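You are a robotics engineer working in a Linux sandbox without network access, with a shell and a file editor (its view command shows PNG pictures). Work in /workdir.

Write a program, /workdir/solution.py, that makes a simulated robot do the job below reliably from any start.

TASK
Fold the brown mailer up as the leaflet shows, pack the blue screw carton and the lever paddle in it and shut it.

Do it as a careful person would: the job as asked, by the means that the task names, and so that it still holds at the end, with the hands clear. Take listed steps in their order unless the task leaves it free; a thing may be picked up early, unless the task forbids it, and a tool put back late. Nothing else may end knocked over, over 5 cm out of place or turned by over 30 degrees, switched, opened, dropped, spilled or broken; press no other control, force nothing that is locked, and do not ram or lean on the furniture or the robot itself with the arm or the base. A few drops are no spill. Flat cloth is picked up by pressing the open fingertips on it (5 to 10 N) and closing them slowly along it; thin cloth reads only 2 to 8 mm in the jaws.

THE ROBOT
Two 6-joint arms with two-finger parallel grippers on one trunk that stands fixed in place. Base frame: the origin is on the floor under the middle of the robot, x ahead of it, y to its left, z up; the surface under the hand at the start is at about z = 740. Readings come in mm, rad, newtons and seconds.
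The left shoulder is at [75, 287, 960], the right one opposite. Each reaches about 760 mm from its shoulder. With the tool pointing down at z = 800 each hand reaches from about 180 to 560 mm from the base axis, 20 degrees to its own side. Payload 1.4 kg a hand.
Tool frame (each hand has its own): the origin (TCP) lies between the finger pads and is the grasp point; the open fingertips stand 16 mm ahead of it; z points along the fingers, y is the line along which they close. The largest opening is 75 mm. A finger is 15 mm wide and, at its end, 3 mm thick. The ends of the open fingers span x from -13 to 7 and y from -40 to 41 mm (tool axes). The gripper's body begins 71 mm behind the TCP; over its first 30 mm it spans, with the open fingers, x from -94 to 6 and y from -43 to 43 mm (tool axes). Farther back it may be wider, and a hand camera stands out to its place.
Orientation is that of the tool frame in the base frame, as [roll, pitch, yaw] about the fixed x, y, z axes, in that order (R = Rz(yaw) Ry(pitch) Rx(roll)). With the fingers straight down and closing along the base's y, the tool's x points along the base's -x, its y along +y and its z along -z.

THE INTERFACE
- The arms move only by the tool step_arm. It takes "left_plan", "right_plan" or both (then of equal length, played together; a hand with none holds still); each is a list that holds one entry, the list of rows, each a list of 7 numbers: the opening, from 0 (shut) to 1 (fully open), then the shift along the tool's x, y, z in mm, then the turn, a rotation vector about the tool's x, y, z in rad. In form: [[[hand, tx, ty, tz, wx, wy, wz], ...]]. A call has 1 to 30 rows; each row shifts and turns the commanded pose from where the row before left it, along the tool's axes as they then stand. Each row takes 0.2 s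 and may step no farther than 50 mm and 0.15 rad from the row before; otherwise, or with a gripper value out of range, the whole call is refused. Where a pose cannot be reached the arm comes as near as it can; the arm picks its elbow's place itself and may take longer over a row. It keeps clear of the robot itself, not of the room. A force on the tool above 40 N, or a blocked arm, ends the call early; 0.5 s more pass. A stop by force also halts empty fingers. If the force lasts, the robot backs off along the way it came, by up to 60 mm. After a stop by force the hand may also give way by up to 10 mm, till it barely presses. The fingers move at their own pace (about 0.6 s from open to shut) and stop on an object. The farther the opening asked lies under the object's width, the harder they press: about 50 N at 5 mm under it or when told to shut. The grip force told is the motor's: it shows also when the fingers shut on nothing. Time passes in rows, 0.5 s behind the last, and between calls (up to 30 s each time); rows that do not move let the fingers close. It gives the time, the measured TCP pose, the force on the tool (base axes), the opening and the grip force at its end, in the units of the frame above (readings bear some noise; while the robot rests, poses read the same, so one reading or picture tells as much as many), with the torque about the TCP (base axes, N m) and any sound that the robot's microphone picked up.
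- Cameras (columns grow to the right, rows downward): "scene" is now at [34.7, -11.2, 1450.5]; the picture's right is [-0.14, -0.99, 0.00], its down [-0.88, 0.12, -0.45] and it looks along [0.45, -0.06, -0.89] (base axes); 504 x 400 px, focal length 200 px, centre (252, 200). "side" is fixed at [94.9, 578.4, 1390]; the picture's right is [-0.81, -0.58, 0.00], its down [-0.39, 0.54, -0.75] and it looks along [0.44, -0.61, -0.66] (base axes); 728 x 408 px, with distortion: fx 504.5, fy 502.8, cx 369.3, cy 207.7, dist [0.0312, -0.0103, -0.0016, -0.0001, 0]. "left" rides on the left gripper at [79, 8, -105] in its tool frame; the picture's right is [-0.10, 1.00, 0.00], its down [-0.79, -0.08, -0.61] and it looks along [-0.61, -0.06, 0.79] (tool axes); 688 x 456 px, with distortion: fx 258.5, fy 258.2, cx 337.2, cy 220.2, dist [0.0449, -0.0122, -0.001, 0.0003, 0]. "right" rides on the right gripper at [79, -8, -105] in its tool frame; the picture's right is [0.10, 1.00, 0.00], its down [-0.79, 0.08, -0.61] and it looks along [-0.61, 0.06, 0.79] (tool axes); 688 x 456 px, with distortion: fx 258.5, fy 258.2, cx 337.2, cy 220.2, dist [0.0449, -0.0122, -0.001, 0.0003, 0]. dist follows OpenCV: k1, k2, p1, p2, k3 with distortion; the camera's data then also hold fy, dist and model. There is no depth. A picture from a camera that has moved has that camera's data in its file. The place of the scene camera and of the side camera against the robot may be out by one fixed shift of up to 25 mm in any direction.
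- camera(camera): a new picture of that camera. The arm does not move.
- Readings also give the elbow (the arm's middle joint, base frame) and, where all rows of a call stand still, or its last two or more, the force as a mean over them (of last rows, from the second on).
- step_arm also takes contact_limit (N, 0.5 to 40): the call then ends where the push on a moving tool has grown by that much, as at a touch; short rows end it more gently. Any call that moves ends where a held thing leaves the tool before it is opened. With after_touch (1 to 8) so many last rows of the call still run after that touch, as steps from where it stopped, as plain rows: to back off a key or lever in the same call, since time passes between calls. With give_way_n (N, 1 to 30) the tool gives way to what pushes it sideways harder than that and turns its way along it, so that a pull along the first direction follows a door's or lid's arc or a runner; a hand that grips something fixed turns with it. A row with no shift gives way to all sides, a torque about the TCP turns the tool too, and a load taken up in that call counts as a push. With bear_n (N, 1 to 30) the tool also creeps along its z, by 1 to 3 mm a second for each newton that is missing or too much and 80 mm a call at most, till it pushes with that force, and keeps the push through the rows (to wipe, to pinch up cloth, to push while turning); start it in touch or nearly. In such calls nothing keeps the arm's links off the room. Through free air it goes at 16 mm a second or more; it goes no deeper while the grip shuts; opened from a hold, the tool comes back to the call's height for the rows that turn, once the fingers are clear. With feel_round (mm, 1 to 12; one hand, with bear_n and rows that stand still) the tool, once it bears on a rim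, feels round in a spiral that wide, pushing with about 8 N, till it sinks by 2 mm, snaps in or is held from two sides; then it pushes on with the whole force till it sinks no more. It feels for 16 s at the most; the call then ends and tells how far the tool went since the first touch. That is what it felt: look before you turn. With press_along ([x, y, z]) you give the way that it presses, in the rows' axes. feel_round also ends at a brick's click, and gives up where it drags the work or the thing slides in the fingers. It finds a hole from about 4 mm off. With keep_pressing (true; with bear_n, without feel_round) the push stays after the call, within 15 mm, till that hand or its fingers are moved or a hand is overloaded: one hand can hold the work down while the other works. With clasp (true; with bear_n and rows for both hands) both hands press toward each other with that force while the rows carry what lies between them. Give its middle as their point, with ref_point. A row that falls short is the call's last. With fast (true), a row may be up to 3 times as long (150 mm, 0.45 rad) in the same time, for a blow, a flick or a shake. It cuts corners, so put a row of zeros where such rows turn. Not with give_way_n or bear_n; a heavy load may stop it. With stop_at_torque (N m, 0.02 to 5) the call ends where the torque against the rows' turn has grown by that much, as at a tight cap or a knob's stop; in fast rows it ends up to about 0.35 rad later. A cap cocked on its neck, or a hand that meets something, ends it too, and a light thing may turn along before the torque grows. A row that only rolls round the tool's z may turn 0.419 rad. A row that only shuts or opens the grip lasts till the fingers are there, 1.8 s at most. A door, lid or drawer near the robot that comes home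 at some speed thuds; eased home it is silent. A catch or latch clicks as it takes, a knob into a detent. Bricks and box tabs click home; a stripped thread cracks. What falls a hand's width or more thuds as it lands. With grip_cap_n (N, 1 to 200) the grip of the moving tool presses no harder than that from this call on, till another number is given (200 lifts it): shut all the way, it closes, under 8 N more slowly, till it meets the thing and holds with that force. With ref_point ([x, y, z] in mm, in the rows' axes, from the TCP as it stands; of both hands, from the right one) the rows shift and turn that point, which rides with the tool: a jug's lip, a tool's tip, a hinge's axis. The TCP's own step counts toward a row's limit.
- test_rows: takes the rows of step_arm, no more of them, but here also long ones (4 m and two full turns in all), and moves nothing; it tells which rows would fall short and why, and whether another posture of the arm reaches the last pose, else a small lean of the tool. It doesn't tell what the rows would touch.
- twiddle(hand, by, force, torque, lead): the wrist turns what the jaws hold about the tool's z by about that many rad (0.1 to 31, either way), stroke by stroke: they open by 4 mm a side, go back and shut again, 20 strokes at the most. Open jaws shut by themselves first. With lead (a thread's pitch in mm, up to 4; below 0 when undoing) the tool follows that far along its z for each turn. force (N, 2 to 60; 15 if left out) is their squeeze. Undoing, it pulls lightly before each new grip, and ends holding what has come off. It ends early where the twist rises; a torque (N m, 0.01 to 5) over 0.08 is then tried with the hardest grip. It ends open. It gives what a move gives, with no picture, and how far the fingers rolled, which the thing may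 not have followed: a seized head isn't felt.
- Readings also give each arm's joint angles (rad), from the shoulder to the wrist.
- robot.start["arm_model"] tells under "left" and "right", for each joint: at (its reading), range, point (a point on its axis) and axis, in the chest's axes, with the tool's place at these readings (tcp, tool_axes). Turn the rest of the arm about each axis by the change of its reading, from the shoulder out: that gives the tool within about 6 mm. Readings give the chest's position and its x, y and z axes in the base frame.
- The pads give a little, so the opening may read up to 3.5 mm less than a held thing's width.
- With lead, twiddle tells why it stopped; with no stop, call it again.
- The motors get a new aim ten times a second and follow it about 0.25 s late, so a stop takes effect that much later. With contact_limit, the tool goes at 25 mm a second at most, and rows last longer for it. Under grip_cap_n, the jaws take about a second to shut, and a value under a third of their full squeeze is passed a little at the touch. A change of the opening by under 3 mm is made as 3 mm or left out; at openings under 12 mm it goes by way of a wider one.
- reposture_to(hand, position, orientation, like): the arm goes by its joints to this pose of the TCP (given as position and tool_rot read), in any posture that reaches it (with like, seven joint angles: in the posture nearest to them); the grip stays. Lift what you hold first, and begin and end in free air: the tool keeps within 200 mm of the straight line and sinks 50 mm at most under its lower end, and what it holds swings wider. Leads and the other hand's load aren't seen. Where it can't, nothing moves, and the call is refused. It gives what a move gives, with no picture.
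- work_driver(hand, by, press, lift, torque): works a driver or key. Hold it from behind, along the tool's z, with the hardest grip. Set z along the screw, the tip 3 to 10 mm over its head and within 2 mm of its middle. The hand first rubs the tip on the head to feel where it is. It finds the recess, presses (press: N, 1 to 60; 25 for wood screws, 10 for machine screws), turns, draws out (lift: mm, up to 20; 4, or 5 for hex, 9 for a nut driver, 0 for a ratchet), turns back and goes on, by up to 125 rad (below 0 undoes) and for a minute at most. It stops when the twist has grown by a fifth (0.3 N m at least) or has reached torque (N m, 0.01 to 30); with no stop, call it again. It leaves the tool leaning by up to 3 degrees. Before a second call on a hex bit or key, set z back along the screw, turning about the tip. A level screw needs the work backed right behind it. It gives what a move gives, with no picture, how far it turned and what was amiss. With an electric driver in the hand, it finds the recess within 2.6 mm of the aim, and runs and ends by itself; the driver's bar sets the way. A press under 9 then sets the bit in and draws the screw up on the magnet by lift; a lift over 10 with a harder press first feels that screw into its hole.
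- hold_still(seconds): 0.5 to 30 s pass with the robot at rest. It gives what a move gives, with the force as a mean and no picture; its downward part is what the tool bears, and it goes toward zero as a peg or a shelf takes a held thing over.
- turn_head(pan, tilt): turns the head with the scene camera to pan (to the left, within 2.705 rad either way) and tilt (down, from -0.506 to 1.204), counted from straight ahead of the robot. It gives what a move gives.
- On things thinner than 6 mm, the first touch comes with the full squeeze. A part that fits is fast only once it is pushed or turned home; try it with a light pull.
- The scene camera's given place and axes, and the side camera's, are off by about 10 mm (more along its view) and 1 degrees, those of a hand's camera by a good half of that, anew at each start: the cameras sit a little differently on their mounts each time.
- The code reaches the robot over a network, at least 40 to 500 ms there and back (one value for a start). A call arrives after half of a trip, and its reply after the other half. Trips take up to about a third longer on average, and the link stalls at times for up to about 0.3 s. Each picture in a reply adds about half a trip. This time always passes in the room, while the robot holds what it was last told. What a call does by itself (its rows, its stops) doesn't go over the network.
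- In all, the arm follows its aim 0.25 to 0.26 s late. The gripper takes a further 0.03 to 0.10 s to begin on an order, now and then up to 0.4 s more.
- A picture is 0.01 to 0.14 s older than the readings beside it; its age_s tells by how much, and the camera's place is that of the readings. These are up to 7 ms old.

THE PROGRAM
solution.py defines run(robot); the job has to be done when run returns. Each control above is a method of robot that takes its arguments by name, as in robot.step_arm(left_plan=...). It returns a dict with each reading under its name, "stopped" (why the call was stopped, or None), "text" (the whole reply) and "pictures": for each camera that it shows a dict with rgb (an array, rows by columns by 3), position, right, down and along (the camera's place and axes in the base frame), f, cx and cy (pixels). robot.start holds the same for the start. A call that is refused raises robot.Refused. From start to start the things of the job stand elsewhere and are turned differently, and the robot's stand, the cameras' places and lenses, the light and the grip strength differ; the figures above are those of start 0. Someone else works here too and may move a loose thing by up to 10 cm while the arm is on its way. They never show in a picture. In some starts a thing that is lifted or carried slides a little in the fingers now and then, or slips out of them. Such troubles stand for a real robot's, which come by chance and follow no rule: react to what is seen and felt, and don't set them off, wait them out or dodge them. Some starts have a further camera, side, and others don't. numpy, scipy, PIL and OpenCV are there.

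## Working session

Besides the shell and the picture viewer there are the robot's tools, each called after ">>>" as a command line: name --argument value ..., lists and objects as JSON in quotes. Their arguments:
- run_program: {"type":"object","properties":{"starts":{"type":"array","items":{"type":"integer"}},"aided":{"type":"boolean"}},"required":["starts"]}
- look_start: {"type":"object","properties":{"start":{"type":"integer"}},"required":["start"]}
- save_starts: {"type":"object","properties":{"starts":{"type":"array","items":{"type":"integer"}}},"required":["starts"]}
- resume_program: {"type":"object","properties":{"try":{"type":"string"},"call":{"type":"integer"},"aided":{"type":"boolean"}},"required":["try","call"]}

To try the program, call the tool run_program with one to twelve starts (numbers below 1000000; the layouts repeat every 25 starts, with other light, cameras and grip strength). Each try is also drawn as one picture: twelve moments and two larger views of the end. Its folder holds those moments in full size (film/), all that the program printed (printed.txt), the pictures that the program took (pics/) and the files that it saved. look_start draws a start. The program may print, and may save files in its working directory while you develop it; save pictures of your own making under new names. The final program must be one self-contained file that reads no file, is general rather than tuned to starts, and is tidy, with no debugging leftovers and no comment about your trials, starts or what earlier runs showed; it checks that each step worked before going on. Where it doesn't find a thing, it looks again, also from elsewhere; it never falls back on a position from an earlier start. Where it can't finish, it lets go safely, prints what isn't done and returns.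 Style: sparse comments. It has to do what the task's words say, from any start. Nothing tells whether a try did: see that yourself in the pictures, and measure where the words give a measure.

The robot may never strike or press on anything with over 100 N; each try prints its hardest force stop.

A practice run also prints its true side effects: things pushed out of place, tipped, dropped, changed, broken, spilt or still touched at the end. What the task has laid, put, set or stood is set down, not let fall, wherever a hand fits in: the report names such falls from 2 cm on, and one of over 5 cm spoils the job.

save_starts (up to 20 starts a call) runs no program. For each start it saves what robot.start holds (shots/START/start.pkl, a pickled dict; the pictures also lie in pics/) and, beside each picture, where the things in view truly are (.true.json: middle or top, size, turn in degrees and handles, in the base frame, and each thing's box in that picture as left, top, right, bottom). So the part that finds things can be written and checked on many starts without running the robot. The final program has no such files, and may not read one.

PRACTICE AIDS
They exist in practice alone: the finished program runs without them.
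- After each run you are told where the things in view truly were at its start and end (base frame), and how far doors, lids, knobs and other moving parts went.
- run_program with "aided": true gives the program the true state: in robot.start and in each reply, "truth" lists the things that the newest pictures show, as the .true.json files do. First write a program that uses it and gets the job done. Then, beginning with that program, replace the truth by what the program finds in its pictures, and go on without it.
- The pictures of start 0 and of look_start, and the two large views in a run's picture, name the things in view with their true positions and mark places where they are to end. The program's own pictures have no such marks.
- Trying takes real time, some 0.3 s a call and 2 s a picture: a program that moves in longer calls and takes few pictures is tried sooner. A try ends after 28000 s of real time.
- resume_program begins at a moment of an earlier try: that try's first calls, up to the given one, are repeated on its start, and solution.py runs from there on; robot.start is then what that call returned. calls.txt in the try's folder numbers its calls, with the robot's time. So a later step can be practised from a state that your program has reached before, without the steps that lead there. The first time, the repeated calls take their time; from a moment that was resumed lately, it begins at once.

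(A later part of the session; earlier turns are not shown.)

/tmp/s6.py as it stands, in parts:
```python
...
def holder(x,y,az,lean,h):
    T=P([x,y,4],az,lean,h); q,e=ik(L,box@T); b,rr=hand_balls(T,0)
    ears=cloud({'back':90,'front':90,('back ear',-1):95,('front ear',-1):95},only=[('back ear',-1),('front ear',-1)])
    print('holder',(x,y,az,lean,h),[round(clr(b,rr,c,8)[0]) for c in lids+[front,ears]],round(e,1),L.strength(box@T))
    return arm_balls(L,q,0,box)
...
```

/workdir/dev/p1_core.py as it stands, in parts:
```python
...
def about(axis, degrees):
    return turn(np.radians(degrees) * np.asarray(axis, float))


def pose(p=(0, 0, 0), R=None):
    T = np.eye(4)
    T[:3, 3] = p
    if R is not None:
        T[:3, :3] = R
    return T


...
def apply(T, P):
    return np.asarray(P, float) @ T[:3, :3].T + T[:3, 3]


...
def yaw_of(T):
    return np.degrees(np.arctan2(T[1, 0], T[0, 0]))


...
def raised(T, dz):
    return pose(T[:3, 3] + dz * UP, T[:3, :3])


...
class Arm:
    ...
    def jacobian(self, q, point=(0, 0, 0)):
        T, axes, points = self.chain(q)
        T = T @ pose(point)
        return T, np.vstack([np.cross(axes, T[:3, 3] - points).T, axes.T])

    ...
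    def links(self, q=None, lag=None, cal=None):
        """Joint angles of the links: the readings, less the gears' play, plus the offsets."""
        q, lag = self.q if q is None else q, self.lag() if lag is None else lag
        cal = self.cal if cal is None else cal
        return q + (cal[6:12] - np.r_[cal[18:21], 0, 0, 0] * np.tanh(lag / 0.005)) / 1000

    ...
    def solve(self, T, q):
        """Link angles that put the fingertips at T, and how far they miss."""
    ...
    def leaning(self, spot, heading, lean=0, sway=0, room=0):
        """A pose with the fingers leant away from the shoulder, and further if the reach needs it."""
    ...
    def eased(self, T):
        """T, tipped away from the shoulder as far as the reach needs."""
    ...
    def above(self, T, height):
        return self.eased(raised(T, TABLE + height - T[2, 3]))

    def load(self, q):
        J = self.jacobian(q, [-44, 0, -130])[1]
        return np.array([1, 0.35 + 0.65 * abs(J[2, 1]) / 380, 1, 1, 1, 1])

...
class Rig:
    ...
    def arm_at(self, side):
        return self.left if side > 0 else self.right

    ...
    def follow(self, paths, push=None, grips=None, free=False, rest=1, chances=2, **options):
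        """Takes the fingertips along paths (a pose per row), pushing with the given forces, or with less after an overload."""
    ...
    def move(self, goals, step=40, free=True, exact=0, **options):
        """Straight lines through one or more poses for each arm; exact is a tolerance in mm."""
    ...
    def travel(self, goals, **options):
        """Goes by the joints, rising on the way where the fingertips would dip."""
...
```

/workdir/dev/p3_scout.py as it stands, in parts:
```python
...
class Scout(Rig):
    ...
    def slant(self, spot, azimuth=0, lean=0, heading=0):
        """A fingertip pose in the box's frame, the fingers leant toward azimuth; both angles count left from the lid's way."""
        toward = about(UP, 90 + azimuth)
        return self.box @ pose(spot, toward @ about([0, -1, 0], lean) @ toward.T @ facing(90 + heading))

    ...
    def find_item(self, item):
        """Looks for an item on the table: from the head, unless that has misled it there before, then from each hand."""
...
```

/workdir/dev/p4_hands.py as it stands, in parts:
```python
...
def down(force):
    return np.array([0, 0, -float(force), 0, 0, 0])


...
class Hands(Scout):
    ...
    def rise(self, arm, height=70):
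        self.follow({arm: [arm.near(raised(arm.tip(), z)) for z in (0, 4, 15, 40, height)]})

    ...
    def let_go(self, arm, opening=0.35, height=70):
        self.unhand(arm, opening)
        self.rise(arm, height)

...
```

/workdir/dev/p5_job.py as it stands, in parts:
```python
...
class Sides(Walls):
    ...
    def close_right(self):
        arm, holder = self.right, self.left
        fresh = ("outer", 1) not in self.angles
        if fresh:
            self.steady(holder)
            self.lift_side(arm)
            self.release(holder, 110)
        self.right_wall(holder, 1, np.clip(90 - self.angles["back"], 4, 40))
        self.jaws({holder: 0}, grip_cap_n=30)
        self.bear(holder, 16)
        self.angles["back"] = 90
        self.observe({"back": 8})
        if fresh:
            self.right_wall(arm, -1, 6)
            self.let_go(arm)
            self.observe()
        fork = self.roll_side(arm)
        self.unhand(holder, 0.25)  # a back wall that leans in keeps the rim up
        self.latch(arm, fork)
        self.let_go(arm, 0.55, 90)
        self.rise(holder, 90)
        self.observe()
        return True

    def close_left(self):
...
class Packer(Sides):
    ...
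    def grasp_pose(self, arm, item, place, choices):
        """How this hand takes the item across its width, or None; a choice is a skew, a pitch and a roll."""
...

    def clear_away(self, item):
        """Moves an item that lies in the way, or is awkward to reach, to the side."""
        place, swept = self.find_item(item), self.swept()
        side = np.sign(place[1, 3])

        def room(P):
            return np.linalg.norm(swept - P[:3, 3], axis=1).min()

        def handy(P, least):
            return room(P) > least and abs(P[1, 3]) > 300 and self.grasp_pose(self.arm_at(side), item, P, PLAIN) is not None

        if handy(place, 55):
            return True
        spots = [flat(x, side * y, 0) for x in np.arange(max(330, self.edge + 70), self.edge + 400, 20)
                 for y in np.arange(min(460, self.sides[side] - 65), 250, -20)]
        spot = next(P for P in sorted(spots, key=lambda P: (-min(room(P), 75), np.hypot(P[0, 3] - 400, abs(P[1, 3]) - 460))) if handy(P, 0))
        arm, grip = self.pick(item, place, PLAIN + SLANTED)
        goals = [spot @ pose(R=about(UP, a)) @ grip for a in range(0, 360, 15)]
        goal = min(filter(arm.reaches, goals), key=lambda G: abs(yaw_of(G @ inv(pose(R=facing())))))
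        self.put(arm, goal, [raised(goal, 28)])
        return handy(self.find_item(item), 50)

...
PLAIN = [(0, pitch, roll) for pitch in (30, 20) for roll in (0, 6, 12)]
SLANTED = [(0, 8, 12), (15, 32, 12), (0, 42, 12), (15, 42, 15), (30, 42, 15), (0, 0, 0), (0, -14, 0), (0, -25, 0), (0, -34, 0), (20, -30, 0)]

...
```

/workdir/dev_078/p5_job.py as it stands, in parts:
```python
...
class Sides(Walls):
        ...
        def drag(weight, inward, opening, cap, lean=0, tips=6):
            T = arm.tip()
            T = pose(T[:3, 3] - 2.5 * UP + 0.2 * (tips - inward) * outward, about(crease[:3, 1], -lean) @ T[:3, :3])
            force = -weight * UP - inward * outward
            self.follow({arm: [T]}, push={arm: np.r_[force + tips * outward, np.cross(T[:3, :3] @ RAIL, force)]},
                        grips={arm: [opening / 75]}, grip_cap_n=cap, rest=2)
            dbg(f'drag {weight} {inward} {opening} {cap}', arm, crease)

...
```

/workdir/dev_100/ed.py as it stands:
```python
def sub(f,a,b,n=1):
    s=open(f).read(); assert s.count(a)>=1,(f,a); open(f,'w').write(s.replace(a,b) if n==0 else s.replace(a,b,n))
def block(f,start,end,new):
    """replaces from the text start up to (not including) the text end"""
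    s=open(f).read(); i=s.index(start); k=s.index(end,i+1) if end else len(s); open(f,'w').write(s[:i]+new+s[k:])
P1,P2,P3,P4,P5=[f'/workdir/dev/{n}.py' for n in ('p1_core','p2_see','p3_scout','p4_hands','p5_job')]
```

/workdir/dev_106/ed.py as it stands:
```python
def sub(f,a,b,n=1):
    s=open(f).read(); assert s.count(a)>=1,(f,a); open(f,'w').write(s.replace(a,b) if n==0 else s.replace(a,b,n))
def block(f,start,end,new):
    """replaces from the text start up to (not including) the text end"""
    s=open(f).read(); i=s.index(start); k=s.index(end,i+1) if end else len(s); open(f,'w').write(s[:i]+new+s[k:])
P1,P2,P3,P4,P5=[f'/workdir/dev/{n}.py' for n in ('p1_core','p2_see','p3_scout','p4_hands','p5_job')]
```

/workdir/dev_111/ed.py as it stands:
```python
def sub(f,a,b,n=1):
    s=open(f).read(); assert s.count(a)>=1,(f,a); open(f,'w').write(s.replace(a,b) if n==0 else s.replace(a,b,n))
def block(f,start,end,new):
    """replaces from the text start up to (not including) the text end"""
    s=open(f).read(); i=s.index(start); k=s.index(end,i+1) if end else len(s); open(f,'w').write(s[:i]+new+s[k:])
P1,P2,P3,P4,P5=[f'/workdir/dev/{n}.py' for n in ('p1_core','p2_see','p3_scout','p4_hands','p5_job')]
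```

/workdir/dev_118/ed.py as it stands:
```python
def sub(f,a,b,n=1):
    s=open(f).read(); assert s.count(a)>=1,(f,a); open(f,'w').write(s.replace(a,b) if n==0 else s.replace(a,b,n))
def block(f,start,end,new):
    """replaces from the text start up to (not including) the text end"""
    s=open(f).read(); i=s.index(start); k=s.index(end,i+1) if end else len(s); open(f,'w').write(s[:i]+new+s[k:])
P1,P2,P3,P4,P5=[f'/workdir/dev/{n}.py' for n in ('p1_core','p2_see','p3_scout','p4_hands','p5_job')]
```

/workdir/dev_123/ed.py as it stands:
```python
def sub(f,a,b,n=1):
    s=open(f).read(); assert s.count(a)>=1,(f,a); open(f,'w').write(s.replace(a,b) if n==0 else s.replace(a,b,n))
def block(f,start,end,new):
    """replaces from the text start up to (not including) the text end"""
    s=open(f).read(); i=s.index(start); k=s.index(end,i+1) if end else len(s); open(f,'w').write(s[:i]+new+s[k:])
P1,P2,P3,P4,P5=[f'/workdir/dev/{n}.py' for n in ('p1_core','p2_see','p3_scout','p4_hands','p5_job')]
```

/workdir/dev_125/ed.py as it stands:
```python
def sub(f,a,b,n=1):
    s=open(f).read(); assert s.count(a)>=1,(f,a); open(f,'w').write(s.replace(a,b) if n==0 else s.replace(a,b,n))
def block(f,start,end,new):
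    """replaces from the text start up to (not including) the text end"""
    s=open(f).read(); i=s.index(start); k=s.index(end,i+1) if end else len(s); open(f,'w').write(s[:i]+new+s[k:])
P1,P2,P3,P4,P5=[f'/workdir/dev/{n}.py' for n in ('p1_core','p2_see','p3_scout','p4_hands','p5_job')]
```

```bash
cd /workdir/dev; python - <<'E'
from ed import *
sub(P5,'''    def clear_away(self, item):
        """Moves an item that lies in the way, or is awkward to reach, to the side."""
        place, swept = self.find_item(item), self.swept()
        side = np.sign(place[1, 3])
''','''    def draw_in(self, item, place):
        """Drags an item that lies too far off nearer, past the mailer, with the fingertips on its top."""
        arm, outline = self.arm_at(np.sign(place[1, 3])), apply(self.box, EDGE_POINTS)
        bearing = arm.bearing(place[:3, 3])
        start = apply(place, [item.hold, 0, 3]) + about(UP, bearing) @ [6, 0, 0]
        tracks = [start - np.outer(np.arange(0, 141, 7), about(UP, bearing - arm.side * a)[:, 0]) for a in (0, 15, 30, 45)]
        track = max(tracks, key=lambda track: min(np.linalg.norm(outline - track[8:, None], axis=-1).min(), 60))
        T = arm.leaning(start, bearing - arm.side * 60, 20, room=50)
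        self.travel({arm: raised(T, 50)}, grips={arm: [0]}, grip_cap_n=200)
        self.move({arm: T}, step=8, free=False)
        dbg('on top', arm, None)
        self.follow({arm: [pose(spot, T[:3, :3]) for spot in track]}, push={arm: down(3)})
        dbg('drawn', arm, None)
        self.rise(arm)

    def clear_away(self, item):
        """Moves an item that lies in the way, or is awkward to reach, to the side."""
        place, swept = self.find_item(item), self.swept()
        side = np.sign(place[1, 3])
        far = np.linalg.norm(place[:2, 3] - self.arm_at(side).points[0, :2]) > 480
        if far and self.grasp_pose(self.arm_at(side), item, place, PLAIN) is None:
            self.draw_in(item, place)
            place = self.find_item(item)
''')
sub(P5,'''SLANTED = [(0, 8, 12), (15, 32, 12), (0, 42, 12), (15, 42, 15), (30, 42, 15), (0, 0, 0),''','''SLANTED = [(0, 8, 12), (15, 32, 12), (0, 0, 0),''')
sub(P5,'''        self.let_go(arm, 0.55, 90)
        self.rise(holder, 90)
''','''        self.let_go(arm, 0.55, 90)
        self.move({holder: pose(self.box[:3, :3] @ [24, 0, 3]) @ holder.goal}, step=8, free=False)  # an ear left standing out jams its side wall
        dbg('ear in', holder, None)
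        self.rise(holder, 90)
''')
E
cd ..; cat > t1.py <<'E'
import sys,pickle,glob,json; sys.path.insert(0,'/workdir/dev')
import numpy as np, harness
m=harness.load()
S=pickle.load(open(f'/workdir/shots/12/start.pkl','rb'))
class R: start=S
j=m.Job(R)
for arm in j.arms: arm.q=np.array(S[arm.name+'_joint angles'])[m.JOINTS]; arm.aim=arm.q.copy(); arm.goal=arm.tip()
arm=j.right
for r in (560,600,640,680,700,720):
  for b in (-20,0,20):
    spot=np.r_[arm.points[0,:2],0]+m.about(m.UP,b)@[r,0,743]; out=[]
    for h in (0,30,60,90):
        try:
            T=arm.leaning(spot,b+h,20,room=50); cam=(T@m.pose(-m.TIP)@arm.mount)[2,3]-740
            body=min(m.apply(T,[x,y,-87])[2]-740 for x in (-94,6) for y in (-43,43))
            out.append(f'{np.degrees(np.arccos(-T[2,2])):.0f} cam{cam:.0f} body{body:.0f}')
        except m.Failed: out.append('-')
    print(r,b,out)
E
python t1.py
```

```text
560 -20 ['23 cam84 body81', '23 cam89 body73', '20 cam106 body71', '20 cam119 body70']
560 0 ['23 cam84 body81', '23 cam89 body73', '20 cam106 body71', '20 cam119 body70']
560 20 ['23 cam84 body81', '23 cam89 body73', '20 cam106 body71', '20 cam119 body70']
600 -20 ['32 cam64 body74', '32 cam72 body63', '29 cam93 body60', '23 cam117 body66']
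600 0 ['32 cam64 body74', '32 cam72 body63', '29 cam93 body60', '23 cam117 body66']
600 20 ['32 cam64 body74', '32 cam72 body63', '29 cam93 body60', '23 cam117 body66']
640 -20 ['41 cam43 body65', '41 cam52 body51', '38 cam78 body47', '32 cam110 body54']
640 0 ['41 cam43 body65', '41 cam52 body51', '38 cam78 body47', '32 cam110 body54']
640 20 ['41 cam43 body65', '41 cam52 body51', '38 cam78 body47', '32 cam110 body54']
680 -20 ['53 cam14 body51', '53 cam25 body34', '50 cam56 body28', '44 cam95 body36']
680 0 ['53 cam14 body51', '53 cam25 body34', '50 cam56 body28', '44 cam95 body36']
680 20 ['53 cam14 body51', '53 cam25 body34', '50 cam56 body28', '44 cam95 body36']
700 -20 ['59 cam-1 body43', '59 cam11 body25', '56 cam44 body18', '50 cam87 body26']
700 0 ['59 cam-1 body43', '59 cam11 body25', '56 cam44 body18', '50 cam87 body26']
700 20 ['59 cam-1 body43', '59 cam11 body25', '56 cam44 body18', '50 cam87 body26']
720 -20 ['68 cam-24 body30', '68 cam-11 body11', '65 cam25 body3', '62 cam67 body6']
720 0 ['68 cam-24 body30', '68 cam-11 body11', '65 cam25 body3', '62 cam67 body6']
720 20 ['68 cam-24 body30', '68 cam-11 body11', '65 cam25 body3', '62 cam67 body6']
```

```bash
cd /workdir; sed -i 's/bearing - arm.side \* 60, 20, room=50/bearing - arm.side * 90, 20, room=40/; s/self.travel({arm: raised(T, 50)}, grips={arm: \[0\]}, grip_cap_n=200)/self.travel({arm: raised(T, 40)}, grips={arm: [0]}, grip_cap_n=200)/' dev/p5_job.py; python mres.py 133_137:74:0.2-0.2 133_137:59:0.2-0.2 133_155:243:10-11
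```

```text
{135.2: ((133, 74, 'start137'), 0.2, 0.2), 103.2: ((133, 59, 'start137'), 0.2, 0.2), 459.6: ((133, 243, 'start155'), 10.0, 11.0)}
```

>>> resume_program --try "133_start137" --call 74 --aided true

```text
start 137: the program ran to its end; ended at 186 s after 23 calls; force stops 0; side effects: none; picture: runs/135_start137/film.png
truly, at the start (base frame, mm): brown mailer middle [435.0, 82.0, 741.0], turned -103.0 degrees; blue screw carton middle [395.0, 345.0, 750.0], turned -47.0 degrees; brown mailer inside top [439.0, 81.0, 743.0], turned -103.0 degrees; lever paddle middle [666.0, -160.0, 748.0], turned -92.0 degrees; brown mailer left front ear middle [376.0, 214.0, 741.0], turned to -0.0 degrees (shut 90.0, open 0.0); brown mailer left wall top middle [472.0, 239.0, 741.0], turned to 0.0 degrees (shut 90.0, open 0.0); brown mailer left outer wall middle [464.0, 204.0, 741.0], turned to -0.0 degrees (shut 90.0, open 0.0); brown mailer left inner wall middle [480.0, 274.0, 741.0], turned to 0.0 degrees (shut 90.0, open 0.0); brown mailer front wall middle [348.0, 102.0, 741.0], turned to 0.0 degrees (shut 90.0, open 0.0); brown mailer left back ear middle [547.0, 173.0, 741.0], turned to 0.0 degrees (shut 90.0, open 0.0); brown mailer back wall middle [522.0, 61.0, 741.0], turned to -0.0 degrees (shut 90.0, open 0.0); brown mailer right front ear middle [323.0, -10.0, 741.0], turned to -0.0 degrees (shut 90.0, open 0.0); brown mailer left lid wing middle [631.0, 144.0, 741.0], turned to 0.0 degrees (shut 90.0, open 0.0); brown mailer right outer wall middle [406.0, -41.0, 741.0], turned to -0.0 degrees (shut 90.0, open 0.0); brown mailer lid middle [607.0, 41.0, 741.0], turned to -0.0 degrees (shut 90.0, open 0.0); brown mailer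 right back ear middle [494.0, -50.0, 741.0], turned to 0.0 degrees (shut 90.0, open 0.0)
truly, at the end (base frame, mm): brown mailer middle [435.0, 82.0, 741.0], turned -103.0 degrees; blue screw carton middle [396.0, 453.0, 750.0], turned 1.0 degrees; brown mailer inside top [439.0, 81.0, 743.0], turned -103.0 degrees; lever paddle middle [409.0, -457.0, 748.0], turned 178.0 degrees; brown mailer left front ear middle [376.0, 214.0, 741.0], turned to -0.0 degrees (shut 90.0, open 0.0); brown mailer left inner wall middle [480.0, 274.0, 741.0], turned to 0.0 degrees (shut 90.0, open 0.0); brown mailer left wall top middle [472.0, 239.0, 741.0], turned to 0.0 degrees (shut 90.0, open 0.0); brown mailer left outer wall middle [464.0, 204.0, 741.0], turned to -0.0 degrees (shut 90.0, open 0.0); brown mailer front wall middle [348.0, 102.0, 741.0], turned to 0.0 degrees (shut 90.0, open 0.0); brown mailer right inner wall middle [389.0, -110.0, 741.0], turned to 0.0 degrees (shut 90.0, open 0.0); brown mailer left back ear middle [547.0, 173.0, 741.0], turned to 0.0 degrees (shut 90.0, open 0.0)
truly, parts that move: brown mailer left front ear turns from 90 (shut) to 0 (open) degrees: -0 at the start, -0 to -0 on the way, -0 at the end; brown mailer left wall top turns from 90 (shut) to 0 (open) degrees: 0 at the start, 0 to 0 on the way, 0 at the end; brown mailer left outer wall turns from 90 (shut) to 0 (open) degrees: -0 at the start, -0 to -0 on the way, -0 at the end; brown mailer left inner wall turns from 90 (shut) to 0 (open) degrees: 0 at the start, 0 to 0 on the way, 0 at the end; brown mailer front wall turns from 90 (shut) to 0 (open) degrees: 0 at the start, 0 to 0 on the way, 0 at the end; brown mailer left back ear turns from 90 (shut) to 0 (open) degrees: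 0 at the start, 0 to 0 on the way, 0 at the end; brown mailer back wall turns from 90 (shut) to 0 (open) degrees: -0 at the start, -0 to -0 on the way, -0 at the end; brown mailer right front ear turns from 90 (shut) to 0 (open) degrees: -0 at the start, -0 to -0 on the way, -0 at the end
```

>>> resume_program --try "133_start137" --call 59 --aided true

```text
start 137: the program ran to its end; ended at 151 s after 21 calls; force stops 0; side effects: none; picture: runs/136_start137/film.png
truly, at the start (base frame, mm): brown mailer middle [435.0, 82.0, 741.0], turned -103.0 degrees; blue screw carton middle [395.0, 345.0, 750.0], turned -47.0 degrees; brown mailer inside top [439.0, 81.0, 743.0], turned -103.0 degrees; lever paddle middle [666.0, -160.0, 748.0], turned -92.0 degrees; brown mailer left front ear middle [376.0, 214.0, 741.0], turned to -0.0 degrees (shut 90.0, open 0.0); brown mailer left wall top middle [472.0, 239.0, 741.0], turned to 0.0 degrees (shut 90.0, open 0.0); brown mailer left outer wall middle [464.0, 204.0, 741.0], turned to -0.0 degrees (shut 90.0, open 0.0); brown mailer left inner wall middle [480.0, 274.0, 741.0], turned to 0.0 degrees (shut 90.0, open 0.0); brown mailer front wall middle [348.0, 102.0, 741.0], turned to 0.0 degrees (shut 90.0, open 0.0); brown mailer left back ear middle [547.0, 173.0, 741.0], turned to 0.0 degrees (shut 90.0, open 0.0); brown mailer back wall middle [522.0, 61.0, 741.0], turned to -0.0 degrees (shut 90.0, open 0.0); brown mailer right front ear middle [323.0, -10.0, 741.0], turned to -0.0 degrees (shut 90.0, open 0.0); brown mailer left lid wing middle [631.0, 144.0, 741.0], turned to 0.0 degrees (shut 90.0, open 0.0); brown mailer right outer wall middle [406.0, -41.0, 741.0], turned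 to -0.0 degrees (shut 90.0, open 0.0); brown mailer lid middle [607.0, 41.0, 741.0], turned to -0.0 degrees (shut 90.0, open 0.0); brown mailer right back ear middle [494.0, -50.0, 741.0], turned to 0.0 degrees (shut 90.0, open 0.0)
truly, at the end (base frame, mm): brown mailer middle [435.0, 82.0, 741.0], turned -103.0 degrees; blue screw carton middle [396.0, 453.0, 750.0], turned 1.0 degrees; brown mailer inside top [439.0, 81.0, 743.0], turned -103.0 degrees; lever paddle middle [407.0, -458.0, 748.0], turned 177.0 degrees; brown mailer left front ear middle [376.0, 214.0, 741.0], turned to -0.0 degrees (shut 90.0, open 0.0); brown mailer left inner wall middle [480.0, 274.0, 741.0], turned to 0.0 degrees (shut 90.0, open 0.0); brown mailer left wall top middle [472.0, 239.0, 741.0], turned to 0.0 degrees (shut 90.0, open 0.0); brown mailer left outer wall middle [464.0, 204.0, 741.0], turned to -0.0 degrees (shut 90.0, open 0.0); brown mailer front wall middle [348.0, 102.0, 741.0], turned to 0.0 degrees (shut 90.0, open 0.0); brown mailer right inner wall middle [389.0, -110.0, 741.0], turned to 0.0 degrees (shut 90.0, open 0.0); brown mailer left back ear middle [547.0, 173.0, 741.0], turned to 0.0 degrees (shut 90.0, open 0.0)
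truly, parts that move: brown mailer left front ear turns from 90 (shut) to 0 (open) degrees: -0 at the start, -0 to -0 on the way, -0 at the end; brown mailer left wall top turns from 90 (shut) to 0 (open) degrees: 0 at the start, 0 to 0 on the way, 0 at the end; brown mailer left outer wall turns from 90 (shut) to 0 (open) degrees: -0 at the start, -0 to -0 on the way, -0 at the end; brown mailer left inner wall turns from 90 (shut) to 0 (open) degrees: 0 at the start, 0 to 0 on the way, 0 at the end; brown mailer front wall turns from 90 (shut) to 0 (open) degrees: 0 at the start, 0 to 0 on the way, 0 at the end; brown mailer left back ear turns from 90 (shut) to 0 (open) degrees: 0 at the start, 0 to 0 on the way, 0 at the end; brown mailer back wall turns from 90 (shut) to 0 (open) degrees: -0 at the start, -0 to -0 on the way, -0 at the end; brown mailer right front ear turns from 90 (shut) to 0 (open) degrees: -0 at the start, -0 to -0 on the way, -0 at the end
```

>>> resume_program --try "133_start155" --call 243 --aided true

```text
start 155: the program ran to its end; ended at 651 s after 110 calls; force stops 0; side effects: none; picture: runs/137_start155/film.png
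truly, at the start (base frame, mm): brown mailer middle [333.0, 52.0, 741.0], turned -64.0 degrees; blue screw carton middle [319.0, 394.0, 750.0], turned 158.0 degrees; brown mailer inside top [336.0, 54.0, 743.0], turned -64.0 degrees; lever paddle middle [400.0, -252.0, 748.0], turned 44.0 degrees; brown mailer right front ear middle [305.0, -90.0, 741.0], turned to -0.0 degrees (shut 90.0, open 0.0); brown mailer right outer wall middle [388.0, -61.0, 741.0], turned to -0.0 degrees (shut 90.0, open 0.0); brown mailer right wall top middle [404.0, -93.0, 741.0], turned to 0.0 degrees (shut 90.0, open 0.0); brown mailer right inner wall middle [419.0, -125.0, 741.0], turned to 0.0 degrees (shut 90.0, open 0.0); brown mailer front wall middle [253.0, 13.0, 741.0], turned to 0.0 degrees (shut 90.0, open 0.0); brown mailer right back ear middle [462.0, -13.0, 741.0], turned to 0.0 degrees (shut 90.0, open 0.0); brown mailer left back ear middle [361.0, 194.0, 741.0], turned to 0.0 degrees (shut 90.0, open 0.0); brown mailer left wall top middle [261.0, 197.0, 741.0], turned to 0.0 degrees (shut 90.0, open 0.0); brown mailer left lid wing middle [444.0, 225.0, 741.0], turned to 0.0 degrees (shut 90.0, open 0.0); brown mailer left inner wall middle [246.0, 229.0, 741.0], turned to 0.0 degrees (shut 90.0, open 0.0); brown mailer left outer wall middle [277.0, 165.0, 741.0], turned to -0.0 degrees (shut 90.0, open 0.0); brown mailer back wall middle [413.0, 91.0, 741.0], turned to -0.0 degrees (shut 90.0, open 0.0)
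truly, at the end (base frame, mm): brown mailer middle [411.0, -6.0, 741.0], turned -91.0 degrees; blue screw carton middle [399.0, 454.0, 750.0], turned -178.0 degrees; brown mailer inside top [415.0, -6.0, 743.0], turned -91.0 degrees; lever paddle middle [399.0, -464.0, 748.0], turned -1.0 degrees; brown mailer right lid wing middle [485.0, -114.0, 858.0], turned to -1.1 degrees (shut 90.0, open 0.0); brown mailer right wall top middle [409.0, -96.0, 807.0], turned to 88.6 degrees (shut 90.0, open 0.0); brown mailer right front ear middle [377.0, -96.0, 773.0], turned to 89.5 degrees (shut 90.0, open 0.0); brown mailer left wall top middle [413.0, 84.0, 807.0], turned to 88.2 degrees (shut 90.0, open 0.0); brown mailer left lid wing middle [490.0, 98.0, 858.0], turned to 0.4 degrees (shut 90.0, open 0.0); brown mailer right outer wall middle [409.0, -100.0, 774.0], turned to 89.6 degrees (shut 90.0, open 0.0); brown mailer left front ear middle [381.0, 85.0, 773.0], turned to 89.5 degrees (shut 90.0, open 0.0); brown mailer right inner wall middle [409.0, -93.0, 775.0], turned to 90.7 degrees (shut 90.0, open 0.0); brown mailer left outer wall middle [413.0, 87.0, 774.0], turned to 89.6 degrees (shut 90.0, open 0.0); brown mailer left inner wall middle [413.0, 80.0, 775.0], turned to 91.1 degrees (shut 90.0, open 0.0); brown mailer right back ear middle [441.0, -97.0, 773.0], turned to 89.5 degrees (shut 90.0, open 0.0); brown mailer left back ear middle [445.0, 83.0, 773.0], turned to 89.5 degrees (shut 90.0, open 0.0)
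truly, parts that move: brown mailer right front ear turns from 90 (shut) to 0 (open) degrees: -0 at the start, -60.3 to 156 on the way, 89.5 at the end; brown mailer right outer wall turns from 90 (shut) to 0 (open) degrees: -0 at the start, -0.1 to 90.4 on the way, 89.6 at the end; brown mailer right wall top turns from 90 (shut) to 0 (open) degrees: 0 at the start, 0 to 90.4 on the way, 88.6 at the end; brown mailer right inner wall turns from 90 (shut) to 0 (open) degrees: 0 at the start, 0 to 114.7 on the way, 90.7 at the end; brown mailer front wall turns from 90 (shut) to 0 (open) degrees: 0 at the start, 0 to 157.5 on the way, 89 at the end; brown mailer right back ear turns from 90 (shut) to 0 (open) degrees: 0 at the start, -28.2 to 165.4 on the way, 89.5 at the end; brown mailer left back ear turns from 90 (shut) to 0 (open) degrees: 0 at the start, -28.2 to 166.6 on the way, 89.5 at the end; brown mailer left wall top turns from 90 (shut) to 0 (open) degrees: 0 at the start, -0.1 to 99.2 on the way, 88.2 at the end
```

```bash
cd /workdir; for r in 135 136 137; do cut -c1-200 runs/${r}_*/log.txt; done
```

```text
STEP 0.2
== move the lever paddle aside call 74 t 135.4
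search lever paddle 91 [ 703. -150.] -88.0
#78 on top | box 0 -0 -0 |  | tip 177 322 15 off -5 4 12 F -13 25 -7 o0 g44
#79 drawn | box 0 -0 -0 |  | tip 239 201 14 off -4 10 11 F 7 -15 3 o0 g44
search lever paddle 90 [ 580. -189.] -88.0
search lever paddle 81 [ 578. -197.] -88.0
#89 pinched lever paddle | box 0 -0 -0 |  | tip 259 200 4 off 1 -1 -3 F -0 1 -4 o37 g18
#93 set | box 0 -0 -0 |  | tip 543 71 7 off 0 1 3 F 2 -1 -11 o37 g17
search lever paddle 87 [ 421. -456.] 172.0
END 0.2@186
== end call 97 t 186.0
real s 29.8 {'step_arm': array([19., 27., 51.]), 'camera': array([4., 2., 0.])}
STEP 0.2
== move the lever paddle aside call 59 t 103.4
search lever paddle 90 [ 673. -153.] -88.0
#63 on top | box -0 0 0 |  | tip 187 295 14 off -4 6 11 F 2 -1 -7 o0 g40
#64 drawn | box -0 0 0 |  | tip 249 175 15 off -4 12 12 F 4 -10 3 o0 g40
search lever paddle 90 [ 550. -189.] -88.0
search lever paddle 77 [ 546.5 -194. ] -88.0
#72 pinched lever paddle | box -0 0 0 |  | tip 262 167 2 off 0 -2 -3 F -1 12 -4 o37 g17
#76 set | box -0 0 0 |  | tip 542 73 4 off 1 1 2 F -1 -1 -9 o37 g16
search lever paddle 85 [ 421. -456.] 172.0
END 0.2@151
== end call 80 t 151.0
real s 29.7 {'step_arm': array([17., 27., 48.]), 'camera': array([4., 2., 0.])}
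STEP 10
== roll the right side call 243 t 459.6
#252 obs err [0.5 0.8] -0.5 moved [-0.1  0.2] -0.0 share 71  | back=64 front=84 Lbe=86 Lfe=83 lid=-20 Rbe=86 Rfe=83
lift 14 25
plant right [ 0.8 -7.8 -3.5]
squeeze -2.5 69.2
#260 stroke | box -0 -1 0 | Rinner=28 Rwall top=4 | tip 27 4 20 off -3 4 1 F -14 9 -27 o68 g8
squeeze -2.5 69.2
#263 stroke | box -0 -1 0 | Rinner=38 | tip 26 4 21 off -3 4 0 F -15 8 -27 o66 g10
#266 obs err [0.4 0.7] -0.5 moved [-0.1 -0. ] -0.0 share 72 Rinner:15/14 | Rinner=14
#270 pinched ear | box -1 -1 1 | Lbe=90 | tip -90 42 39 off 0 -1 -3 F 3 4 -3 o3 g17
#271 righted | box 1 -9 4 | back=92 Lbe=86 | tip -91 11 28 off -1 -13 -2 F -5 -7 -3 o3 g17
#276 obs err [0.6 0.2] -0.7 moved [ 1.3 -8.5] 2.8 share 73 back:94/92 | 
#279 pinched ear | box -1 -0 1 | Rfe=90 | tip 90 -29 37 off 0 2 2 F -1 -0 -7 o3 g18
#280 righted | box 0 -0 1 | front=92 | tip 91 -23 32 off 1 0 3 F -7 16 -6 o3 g14
#283 obs err [-0.2  1.2] -0.3 moved [0.2 0.9] 0.4 share 44  | Rfe=83
#287 over | box 0 -1 0 | Rbe=90 Rfe=90 Rinner=51 Router=90 Rwall top=26 | tip -21 32 74 off -3 2 4 F -9 10 -7 o52 g0
#288 in | box 0 -0 0 | Rinner=107 | tip -20 37 30 off -4 4 5 F -6 6 -11 o49 g0
#289 press 12 3 0 -21 lean -22 | box 0 -0 0 | Rwall top=28 | tip -21 35 27 off -2 -2 1 F -12 11 -18 o49 g0
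#290 press 18 8 0 -18 lean -19 | box 0 -0 0 | Rinner=88 Rwall top=49 | tip -22 34 24 off -3 -1 1 F -15 9 -24 o49 g1
#291 press 20 12 0 -15 lean -16 | box 0 -0 0 | Rinner=73 Rwall top=67 | tip -23 34 22 off -3 -1 1 F -19 9 -27 o50 g4
#292 press 20 12 0 -14 lean -14 | box 0 -0 0 |  | tip -22 34 22 off 2 0 2 F -23 10 -29 o50 g4
#295 pinched side wall | box -2 -5 0 | back=89 Rinner=115 | tip 89 29 26 off -1 -2 -2 F 9 -7 7 o8 g33
#296 press 8 0 0 None lean -1 | box -2 -5 0 |  | tip -5 29 22 off -1 -1 1 F 1 2 -16 o8 g32
#297 press 16 2 2 None lean -1 | box -2 -5 0 |  | tip -5 27 20 off -0 -2 0 F 0 3 -24 o8 g32
#298 press 23 5 3 None lean -1 | box -2 -5 0 |  | tip -4 24 16 off 1 -3 -2 F -2 5 -29 o8 g32
  [ 299 heard : click, click ]
#300 pinched side wall | box -3 -4 1 | Rinner=91 Rwall top=90 | tip 87 32 21 off -3 1 1 F -4 9 -3 o8 g50
#301 press 23 5 3 None lean -1 | box -3 -4 0 |  | tip -6 27 11 off 0 -5 -6 F -4 7 -27 o9 g5
#304 ear in | box 15 -3 2 |  | tip -68 18 25 off -2 -2 -3 F 9 6 -1 o18 g0
#306 obs err [-0.8  0.7] -0.5 moved [15.3 -2. ] 1.8 share 43  | tuck flap=21
END 10@570 89 90 90
STEP 11
== roll the left side call 306 t 570.4
#309 pinched side wall | box -0 -1 -1 | front=88 | tip 89 -1 29 off -1 -1 -1 F -1 2 -6 o9 g30
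#310 slid | box 2 -0 -1 |  | tip 92 -1 29 off 3 -1 -1 F -4 1 -6 o9 g30
#314 obs err [-0.6  0.6] -0.6 moved [1.6 0.5] -0.5 share 44  | 
#316 obs err [-0.4  0.6] -0.7 moved [0.2 0. ] -0.1 share 59  | 
lift 14 25
plant left [ 2.6  8.2 -5.7]
squeeze -2.5 68.1
#323 stroke | box 0 -1 -0 | Linner=28 Lwall top=4 | tip 25 -3 19 off -5 -3 0 F -9 -4 -27 o67 g7
squeeze -2.5 69.9
#326 stroke | box 0 -1 -0 | Linner=38 | tip 25 -3 20 off -5 -3 -0 F -9 -5 -27 o65 g10
#329 obs err [-0.3  0.7] 0.4 moved [0.1 0.1] 0.1 share 61 Linner:14/14 | Linner=14
#333 over | box 0 -1 -0 | Lbe=90 Lfe=90 Linner=38 Louter=90 Lwall top=45 | tip -21 -29 69 off -3 1 -1 F -8 -6 -2 o52 g1
#334 in | box 0 -1 -0 | Linner=40 Lwall top=99 | tip -20 -29 22 off -3 4 -4 F -6 -5 -8 o49 g1
#335 press 12 3 0 -21 lean -22 | box 0 -1 -0 | Linner=38 | tip -21 -26 19 off -2 4 -1 F -5 -0 -20 o49 g1
#336 press 18 8 0 -18 lean -20 | box 0 -1 -0 |  | tip -21 -26 18 off -3 0 3 F -18 -10 -24 o50 g3
#337 press 20 12 0 -15 lean -17 | box 3 0 -0 | Linner=42 | tip -23 -27 18 off -5 -2 4 F -20 -7 -26 o50 g5
#338 press 20 12 0 -14 lean -15 | box 3 0 -0 | Linner=45 | tip -22 -29 19 off 1 -2 4 F -23 -9 -28 o50 g6
  [ 339 STOPPED stopped in row 12 (left hand): the held thing left the tool; the comma forces before [-8.2, 20.9, 29.8] [0.5, -0.6, 17.7] after [0.3, 0.1, 0.1] [-0.2, -1.2, 3.0] ]
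#345 pinched side wall | box 3 1 -0 | back=86 Linner=111 Lwall top=70 | tip -86 33 24 off 4 2 1 F -8 -7 7 o8 g50
  [ 346 heard : click, click ]
#346 press 8 0 0 None lean -2 | box 3 1 -0 | Linner=100 Lwall top=80 | tip -8 -32 19 off -1 1 -1 F 1 -2 -14 o10 g5
#347 press 23 5 3 None lean -2 | box 3 1 -0 | back=89 Linner=93 Lwall top=88 | tip -7 -28 9 off 1 4 -8 F 1 -0 -24 o10 g3
#353 obs err [0.5 0.5] -0.5 moved [3.7 1.9] -1.0 share 85 lid:-21/-20 tuck flap:23/21 | 
END 11@651 88 91 90 89
== end call 353 t 650.7
real s 224.4 {'step_arm': array([100., 209., 190.]), 'camera': array([9., 4., 0.]), 'reposture_to': array([1., 1., 1.])}
```

```bash
cd /workdir/dev; python - <<'E'
from ed import *
sub(P5,'''        self.let_go(arm, 0.55, 90)
        self.move({holder: pose(self.box[:3, :3] @ [24, 0, 3]) @ holder.goal}, step=8, free=False)  # an ear left standing out jams its side wall
        dbg('ear in', holder, None)
        self.rise(holder, 90)
''','''        self.move({holder: pose(self.box[:3, :3] @ [22, 0, 3]) @ holder.goal}, step=8, free=False)  # an ear that stands out jams its side wall
        dbg('ear in', holder, None)
        self.rise(holder, 90)
        self.let_go(arm, 0.55, 90)
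''')
E
cd ..; python dry.py -q 2>&1 | grep -v "^layout\|front lift" | cut -c1-200 | sort | uniq -c | sort -rn | head -30; grep -h -B6 -A8 "fold the right ears stopped in row 7" runs/1[23]*/log.txt | cut -c1-220
```

```text
      1   !! clearance arms/platform [192.6  -0.6] turn_sideways:147 bring:138
      1   !! Failed move the lever paddle aside Failed('the lever paddle is out of reach') clear_away:585 pick:47 pick:495
      1    shove right [200.   55.5   0. ] [ 515.  -318.7  740. ] [ 365.2 -288.6  740. ] [ 0.2 -0.  -1. ] -> [430.8 -91.7] -33.9
      1    shove right [144.  86.   0.] [ 563.6 -227.7  740. ] [544.7 -54.8 740. ] [ 0.5  0.1 -0.9] -> [409.3  44.3] 23.0
      1    shove right [144.  86.   0.] [ 540.6 -151.7  740. ] [527.2  -8.3 740. ] [ 0.5  0.1 -0.9] -> [395.9  96. ] 20.7
      1    shove right [144.  86.   0.] [ 478.9 -186.8  740. ] [498.6 -15.9 740. ] [ 0.3  0.1 -0.9] -> [333.4  13.2] 49.2
      1    shove right [-144.   86.    0.] [ 608.5 -301.8  740. ] [ 515.5 -156.6  740. ] [ 0.5 -0.  -0.9] -> [399.7 -35.2] -105.5
      1    shove right [-144.   86.    0.] [ 597.9 -242.6  740. ] [545.6 -78.3 740. ] [ 0.3  0.  -0.9] -> [465.2  68.9] -120.5
      1    shove left [-230.5    0.     0. ] [591.2 283.3 740. ] [586.3 112.  740. ] [ 0.5 -0.  -0.9] -> [394.8 -16.2] -56.2
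      1    shove left [-200.    55.5    0. ] [490.4 279.1 740. ] [325.9 228.5 740. ] [ 0.  0. -1.] -> [417.2  42.1] 41.6
#209 obs err [0.6 0.4] 0.6 moved [ 0.6 -0.5] -0.0 share 86 back:63/62 lid:-19/-20 Lbe:88/86 | Lfe=82
END 8@410 86 82 62 83
STEP 9
== fold the right ears call 209 t 410.5
#217 obs err [0.5 0.6] 0.6 moved [-0.1  0.2] -0.1 share 75 back:62/62 lid:-17/-20 | 
  [ 219 STOPPED stopped in row 7 (right hand): the force on the tool passed its limit  forces before [1.7, -2.2, 20.1] [-15.3, 1.5, 2.5] after [0.8, 0.9, 2.6] [12.1, 0.8, -1.7] ]
FAILED fold the right ears stopped in row 7 (right hand): the force on the tool passed its limit at 40 N (the readings are from after the stop); the commanded pose is now the measured one
#230 obs err [-0.2  0.2] 0.6 moved [-11.6   9.8] 6.0 share 86 back:73/72 lid:-19/-18 Rfe:-29/-31 Lfe:82/82 Rbe:-7/-10 tuck flap:12/22 Lbe:87/86 front:77/83 | back=72 lid=-18
== fold the right ears call 230 t 449.6
#238 obs err [-0.1  0.3] 0.6 moved [0.1 0.1] -0.0 share 74 back:72/72 lid:-20/-18 | 
#240 start | box 0 -0 -1 |  | tip 28 15 -55 off 2 -0 3 F 1 0 -39 o0 g38
#241 end | box 0 -0 -1 | back=81 Rbe=89 | tip 3 24 31 off -3 -3 5 F -5 4 16 o0 g38
#243 start | box 0 -0 -1 | Rbe=44 | tip 54 23 8 off -1 -5 3 F -3 2 12 o0 g39
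#244 end | box 0 -0 -1 | back=65 Rbe=166 | tip -32 21 7 off -5 6 -4 F -7 -4 -10 o0 g40
#246 back | box 0 -0 -1 | Rbe=87 | tip 47 72 41 off -1 6 -8 F 3 1 15 o0 g38
--
#209 obs err [ 0.3 -0.3] 0.4 moved [ 0.4 -1.4] 0.2 share 84 back:72/71 lid:-25/-22 Lbe:93/91 | Lfe=82
END 8@440 91 82 71 85
STEP 9
== fold the right ears call 209 t 440.4
#217 obs err [0.3 0. ] 0.3 moved [-0.   0.3] -0.0 share 74 back:72/71 lid:-25/-22 | 
  [ 219 STOPPED stopped in row 7 (right hand): the force on the tool passed its limit  forces before [0.0, -1.0, 19.5] [-12.6, 0.9, 1.0] after [-0.8, 1.2, 3.9] [-1.6, 1.1, 0.3] ]
FAILED fold the right ears stopped in row 7 (right hand): the force on the tool passed its limit at 40 N (the readings are from after the stop); the commanded pose is now the measured one
#230 obs err [0.1 0.1] 0.5 moved [-4.2 -0.9] -1.8 share 89 back:85/83 tuck flap:28/22 Lfe:82/82 front:84/85 Rfe:-37/-37 Rbe:-14/-16 lid:-26/-21 Lbe:93/91 | back=83
== fold the right ears call 230 t 483.0
#238 obs err [0.  0.4] 0.5 moved [-0.1  0.4] -0.0 share 76 back:87/83 lid:-28/-21 | 
#240 start | box -0 -0 -0 |  | tip 23 17 -59 off -3 2 -0 F -1 -9 25 o0 g38
#241 end | box -0 -0 -0 | back=85 Rbe=84 | tip 6 22 26 off -0 -5 1 F -3 5 18 o0 g39
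#243 start | box -0 -0 -0 | back=84 Rbe=42 | tip 53 28 5 off -3 -0 -1 F -1 -5 -0 o0 g38
#244 end | box -0 -0 -0 | back=63 Rbe=168 | tip -38 30 5 off -11 15 -6 F -7 -4 -10 o0 g39
#246 back | box -0 -0 -0 | Rbe=89 | tip 53 76 41 off 4 3 -5 F 2 2 10 o0 g38
```

```bash
cd /workdir; grep -l "fold the right ears stopped in row 7" runs/1[23]*/log.txt; cat > t1.py <<'E'
import sys,pickle,glob,json; sys.path.insert(0,'/workdir/dev')
import numpy as np, harness
m=harness.load()
for f in sys.argv[1:]:
    j,n=pickle.load(open(f,'rb')); print(j.box[:2,3],m.yaw_of(j.box))
    for arm in j.arms:
        s=-arm.side
        x, z = np.array([s, 0, 0]), np.array([0, -1, 0])
        crease = j.box @ m.pose([s * 90, m.HALF_DEPTH, m.CARD / 2], m.about([1, 0, 0], -m.BACK_SAG) @ np.c_[x, np.cross(z, x), z])
        for retreat,path in m.EAR_PATHS:
            out=[]
            for k,(h,angle,radius,az,lean,head) in enumerate(path):
                P0=m.pose(m.apply(crease, m.about([0, -1, 0], angle) @ [radius, s*h, 0]), j.slant([0, 0, 0], s * az, lean, s * head)[:3, :3])
                P=arm.eased(P0)
                Ps=[P]
                if k==0: Ps=[arm.above(m.pose(P[:3, 3] + j.box[:3, :3] @ [s * 50, 0, 0], P[:3,:3]),40),P]
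                for P in Ps:
                    q=arm.solve(P,arm.links())[0]; J=arm.jacobian(q,m.TIP)[1]
                    tau=np.maximum(arm.drag[1],-arm.drag[-1])*arm.load(q)*m.STIFFNESS*1000
                    import itertools
                    worst=max(np.linalg.norm(np.linalg.solve(J.T,tau*np.array(sg))[:3]) for sg in itertools.product((1,-1),repeat=6))
                    out.append(f'e{q[2]:.2f} t{np.degrees(m.gap(P,P0)[1]):.0f} F{worst:.0f}')
            print(arm.name,out, np.round(q,2))
E
python t1.py runs/131_start150/ck_209.pkl runs/133_start152/ck_209.pkl runs/133_start155/ck_210.pkl
```

```text
runs/131_start150/log.txt
runs/133_start152/log.txt
[401.8   2.1] -89.98858603797278
left ['e0.98 t6 F35', 'e0.93 t3 F38', 'e1.15 t0 F29', 'e1.31 t0 F25', 'e1.61 t0 F21', 'e1.91 t0 F18'] [0.1 0.8 1.9 0.  0.7 0.7]
left ['e1.75 t0 F19', 'e1.81 t0 F19', 'e1.85 t0 F19', 'e1.95 t0 F18', 'e2.13 t0 F16', 'e2.28 t0 F16', 'e2.29 t0 F15', 'e2.24 t0 F16'] [ 0.6  0.6  2.2 -0.5  1.4 -0.6]
right ['e0.96 t6 F27', 'e0.90 t3 F29', 'e1.13 t0 F22', 'e1.29 t0 F19', 'e1.60 t0 F16', 'e1.90 t0 F13'] [0.1 0.8 1.9 0.  0.7 0.7]
right ['e1.74 t0 F14', 'e1.79 t0 F14', 'e1.83 t0 F14', 'e1.94 t0 F13', 'e2.11 t0 F12', 'e2.26 t0 F12', 'e2.27 t0 F12', 'e2.22 t0 F12'] [ 0.6  0.6  2.2 -0.5  1.4 -0.6]
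[398.    2.1] -89.72543505627239
left ['e0.98 t6 F40', 'e0.93 t3 F43', 'e1.15 t0 F33', 'e1.31 t0 F28', 'e1.61 t0 F23', 'e1.92 t0 F20'] [ 0.1  0.8  1.9 -0.   0.7  0.7]
left ['e1.75 t0 F21', 'e1.81 t0 F21', 'e1.85 t0 F20', 'e1.95 t0 F19', 'e2.13 t0 F18', 'e2.28 t0 F17', 'e2.29 t0 F17', 'e2.24 t0 F17'] [ 0.5  0.6  2.2 -0.5  1.4 -0.6]
right ['e0.91 t3 F34', 'e0.96 t3 F32', 'e1.18 t0 F25', 'e1.33 t0 F22', 'e1.63 t0 F18', 'e1.93 t0 F16'] [ 0.1  0.8  1.9 -0.   0.7  0.7]
right ['e1.77 t0 F17', 'e1.82 t0 F16', 'e1.86 t0 F16', 'e1.97 t0 F15', 'e2.14 t0 F14', 'e2.29 t0 F14', 'e2.30 t0 F14', 'e2.25 t0 F14'] [ 0.6  0.6  2.2 -0.5  1.4 -0.6]
[401.  -1.] -91.184596274364
left ['e0.90 t6 F36', 'e0.97 t6 F33', 'e1.10 t0 F28', 'e1.26 t0 F24', 'e1.57 t0 F19', 'e1.88 t0 F16'] [0.1 0.8 1.9 0.1 0.7 0.7]
left ['e1.71 t0 F17', 'e1.77 t0 F17', 'e1.81 t0 F17', 'e1.92 t0 F16', 'e2.10 t0 F15', 'e2.26 t0 F14', 'e2.28 t0 F14', 'e2.23 t0 F14'] [ 0.5  0.6  2.2 -0.5  1.4 -0.6]
right ['e0.93 t3 F30', 'e0.98 t3 F28', 'e1.19 t0 F22', 'e1.34 t0 F19', 'e1.64 t0 F16', 'e1.94 t0 F14'] [ 0.1  0.8  1.9 -0.   0.7  0.8]
right ['e1.78 t0 F15', 'e1.83 t0 F15', 'e1.87 t0 F14', 'e1.97 t0 F14', 'e2.14 t0 F13', 'e2.29 t0 F12', 'e2.30 t0 F12', 'e2.24 t0 F12'] [ 0.5  0.6  2.2 -0.5  1.4 -0.6]
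```

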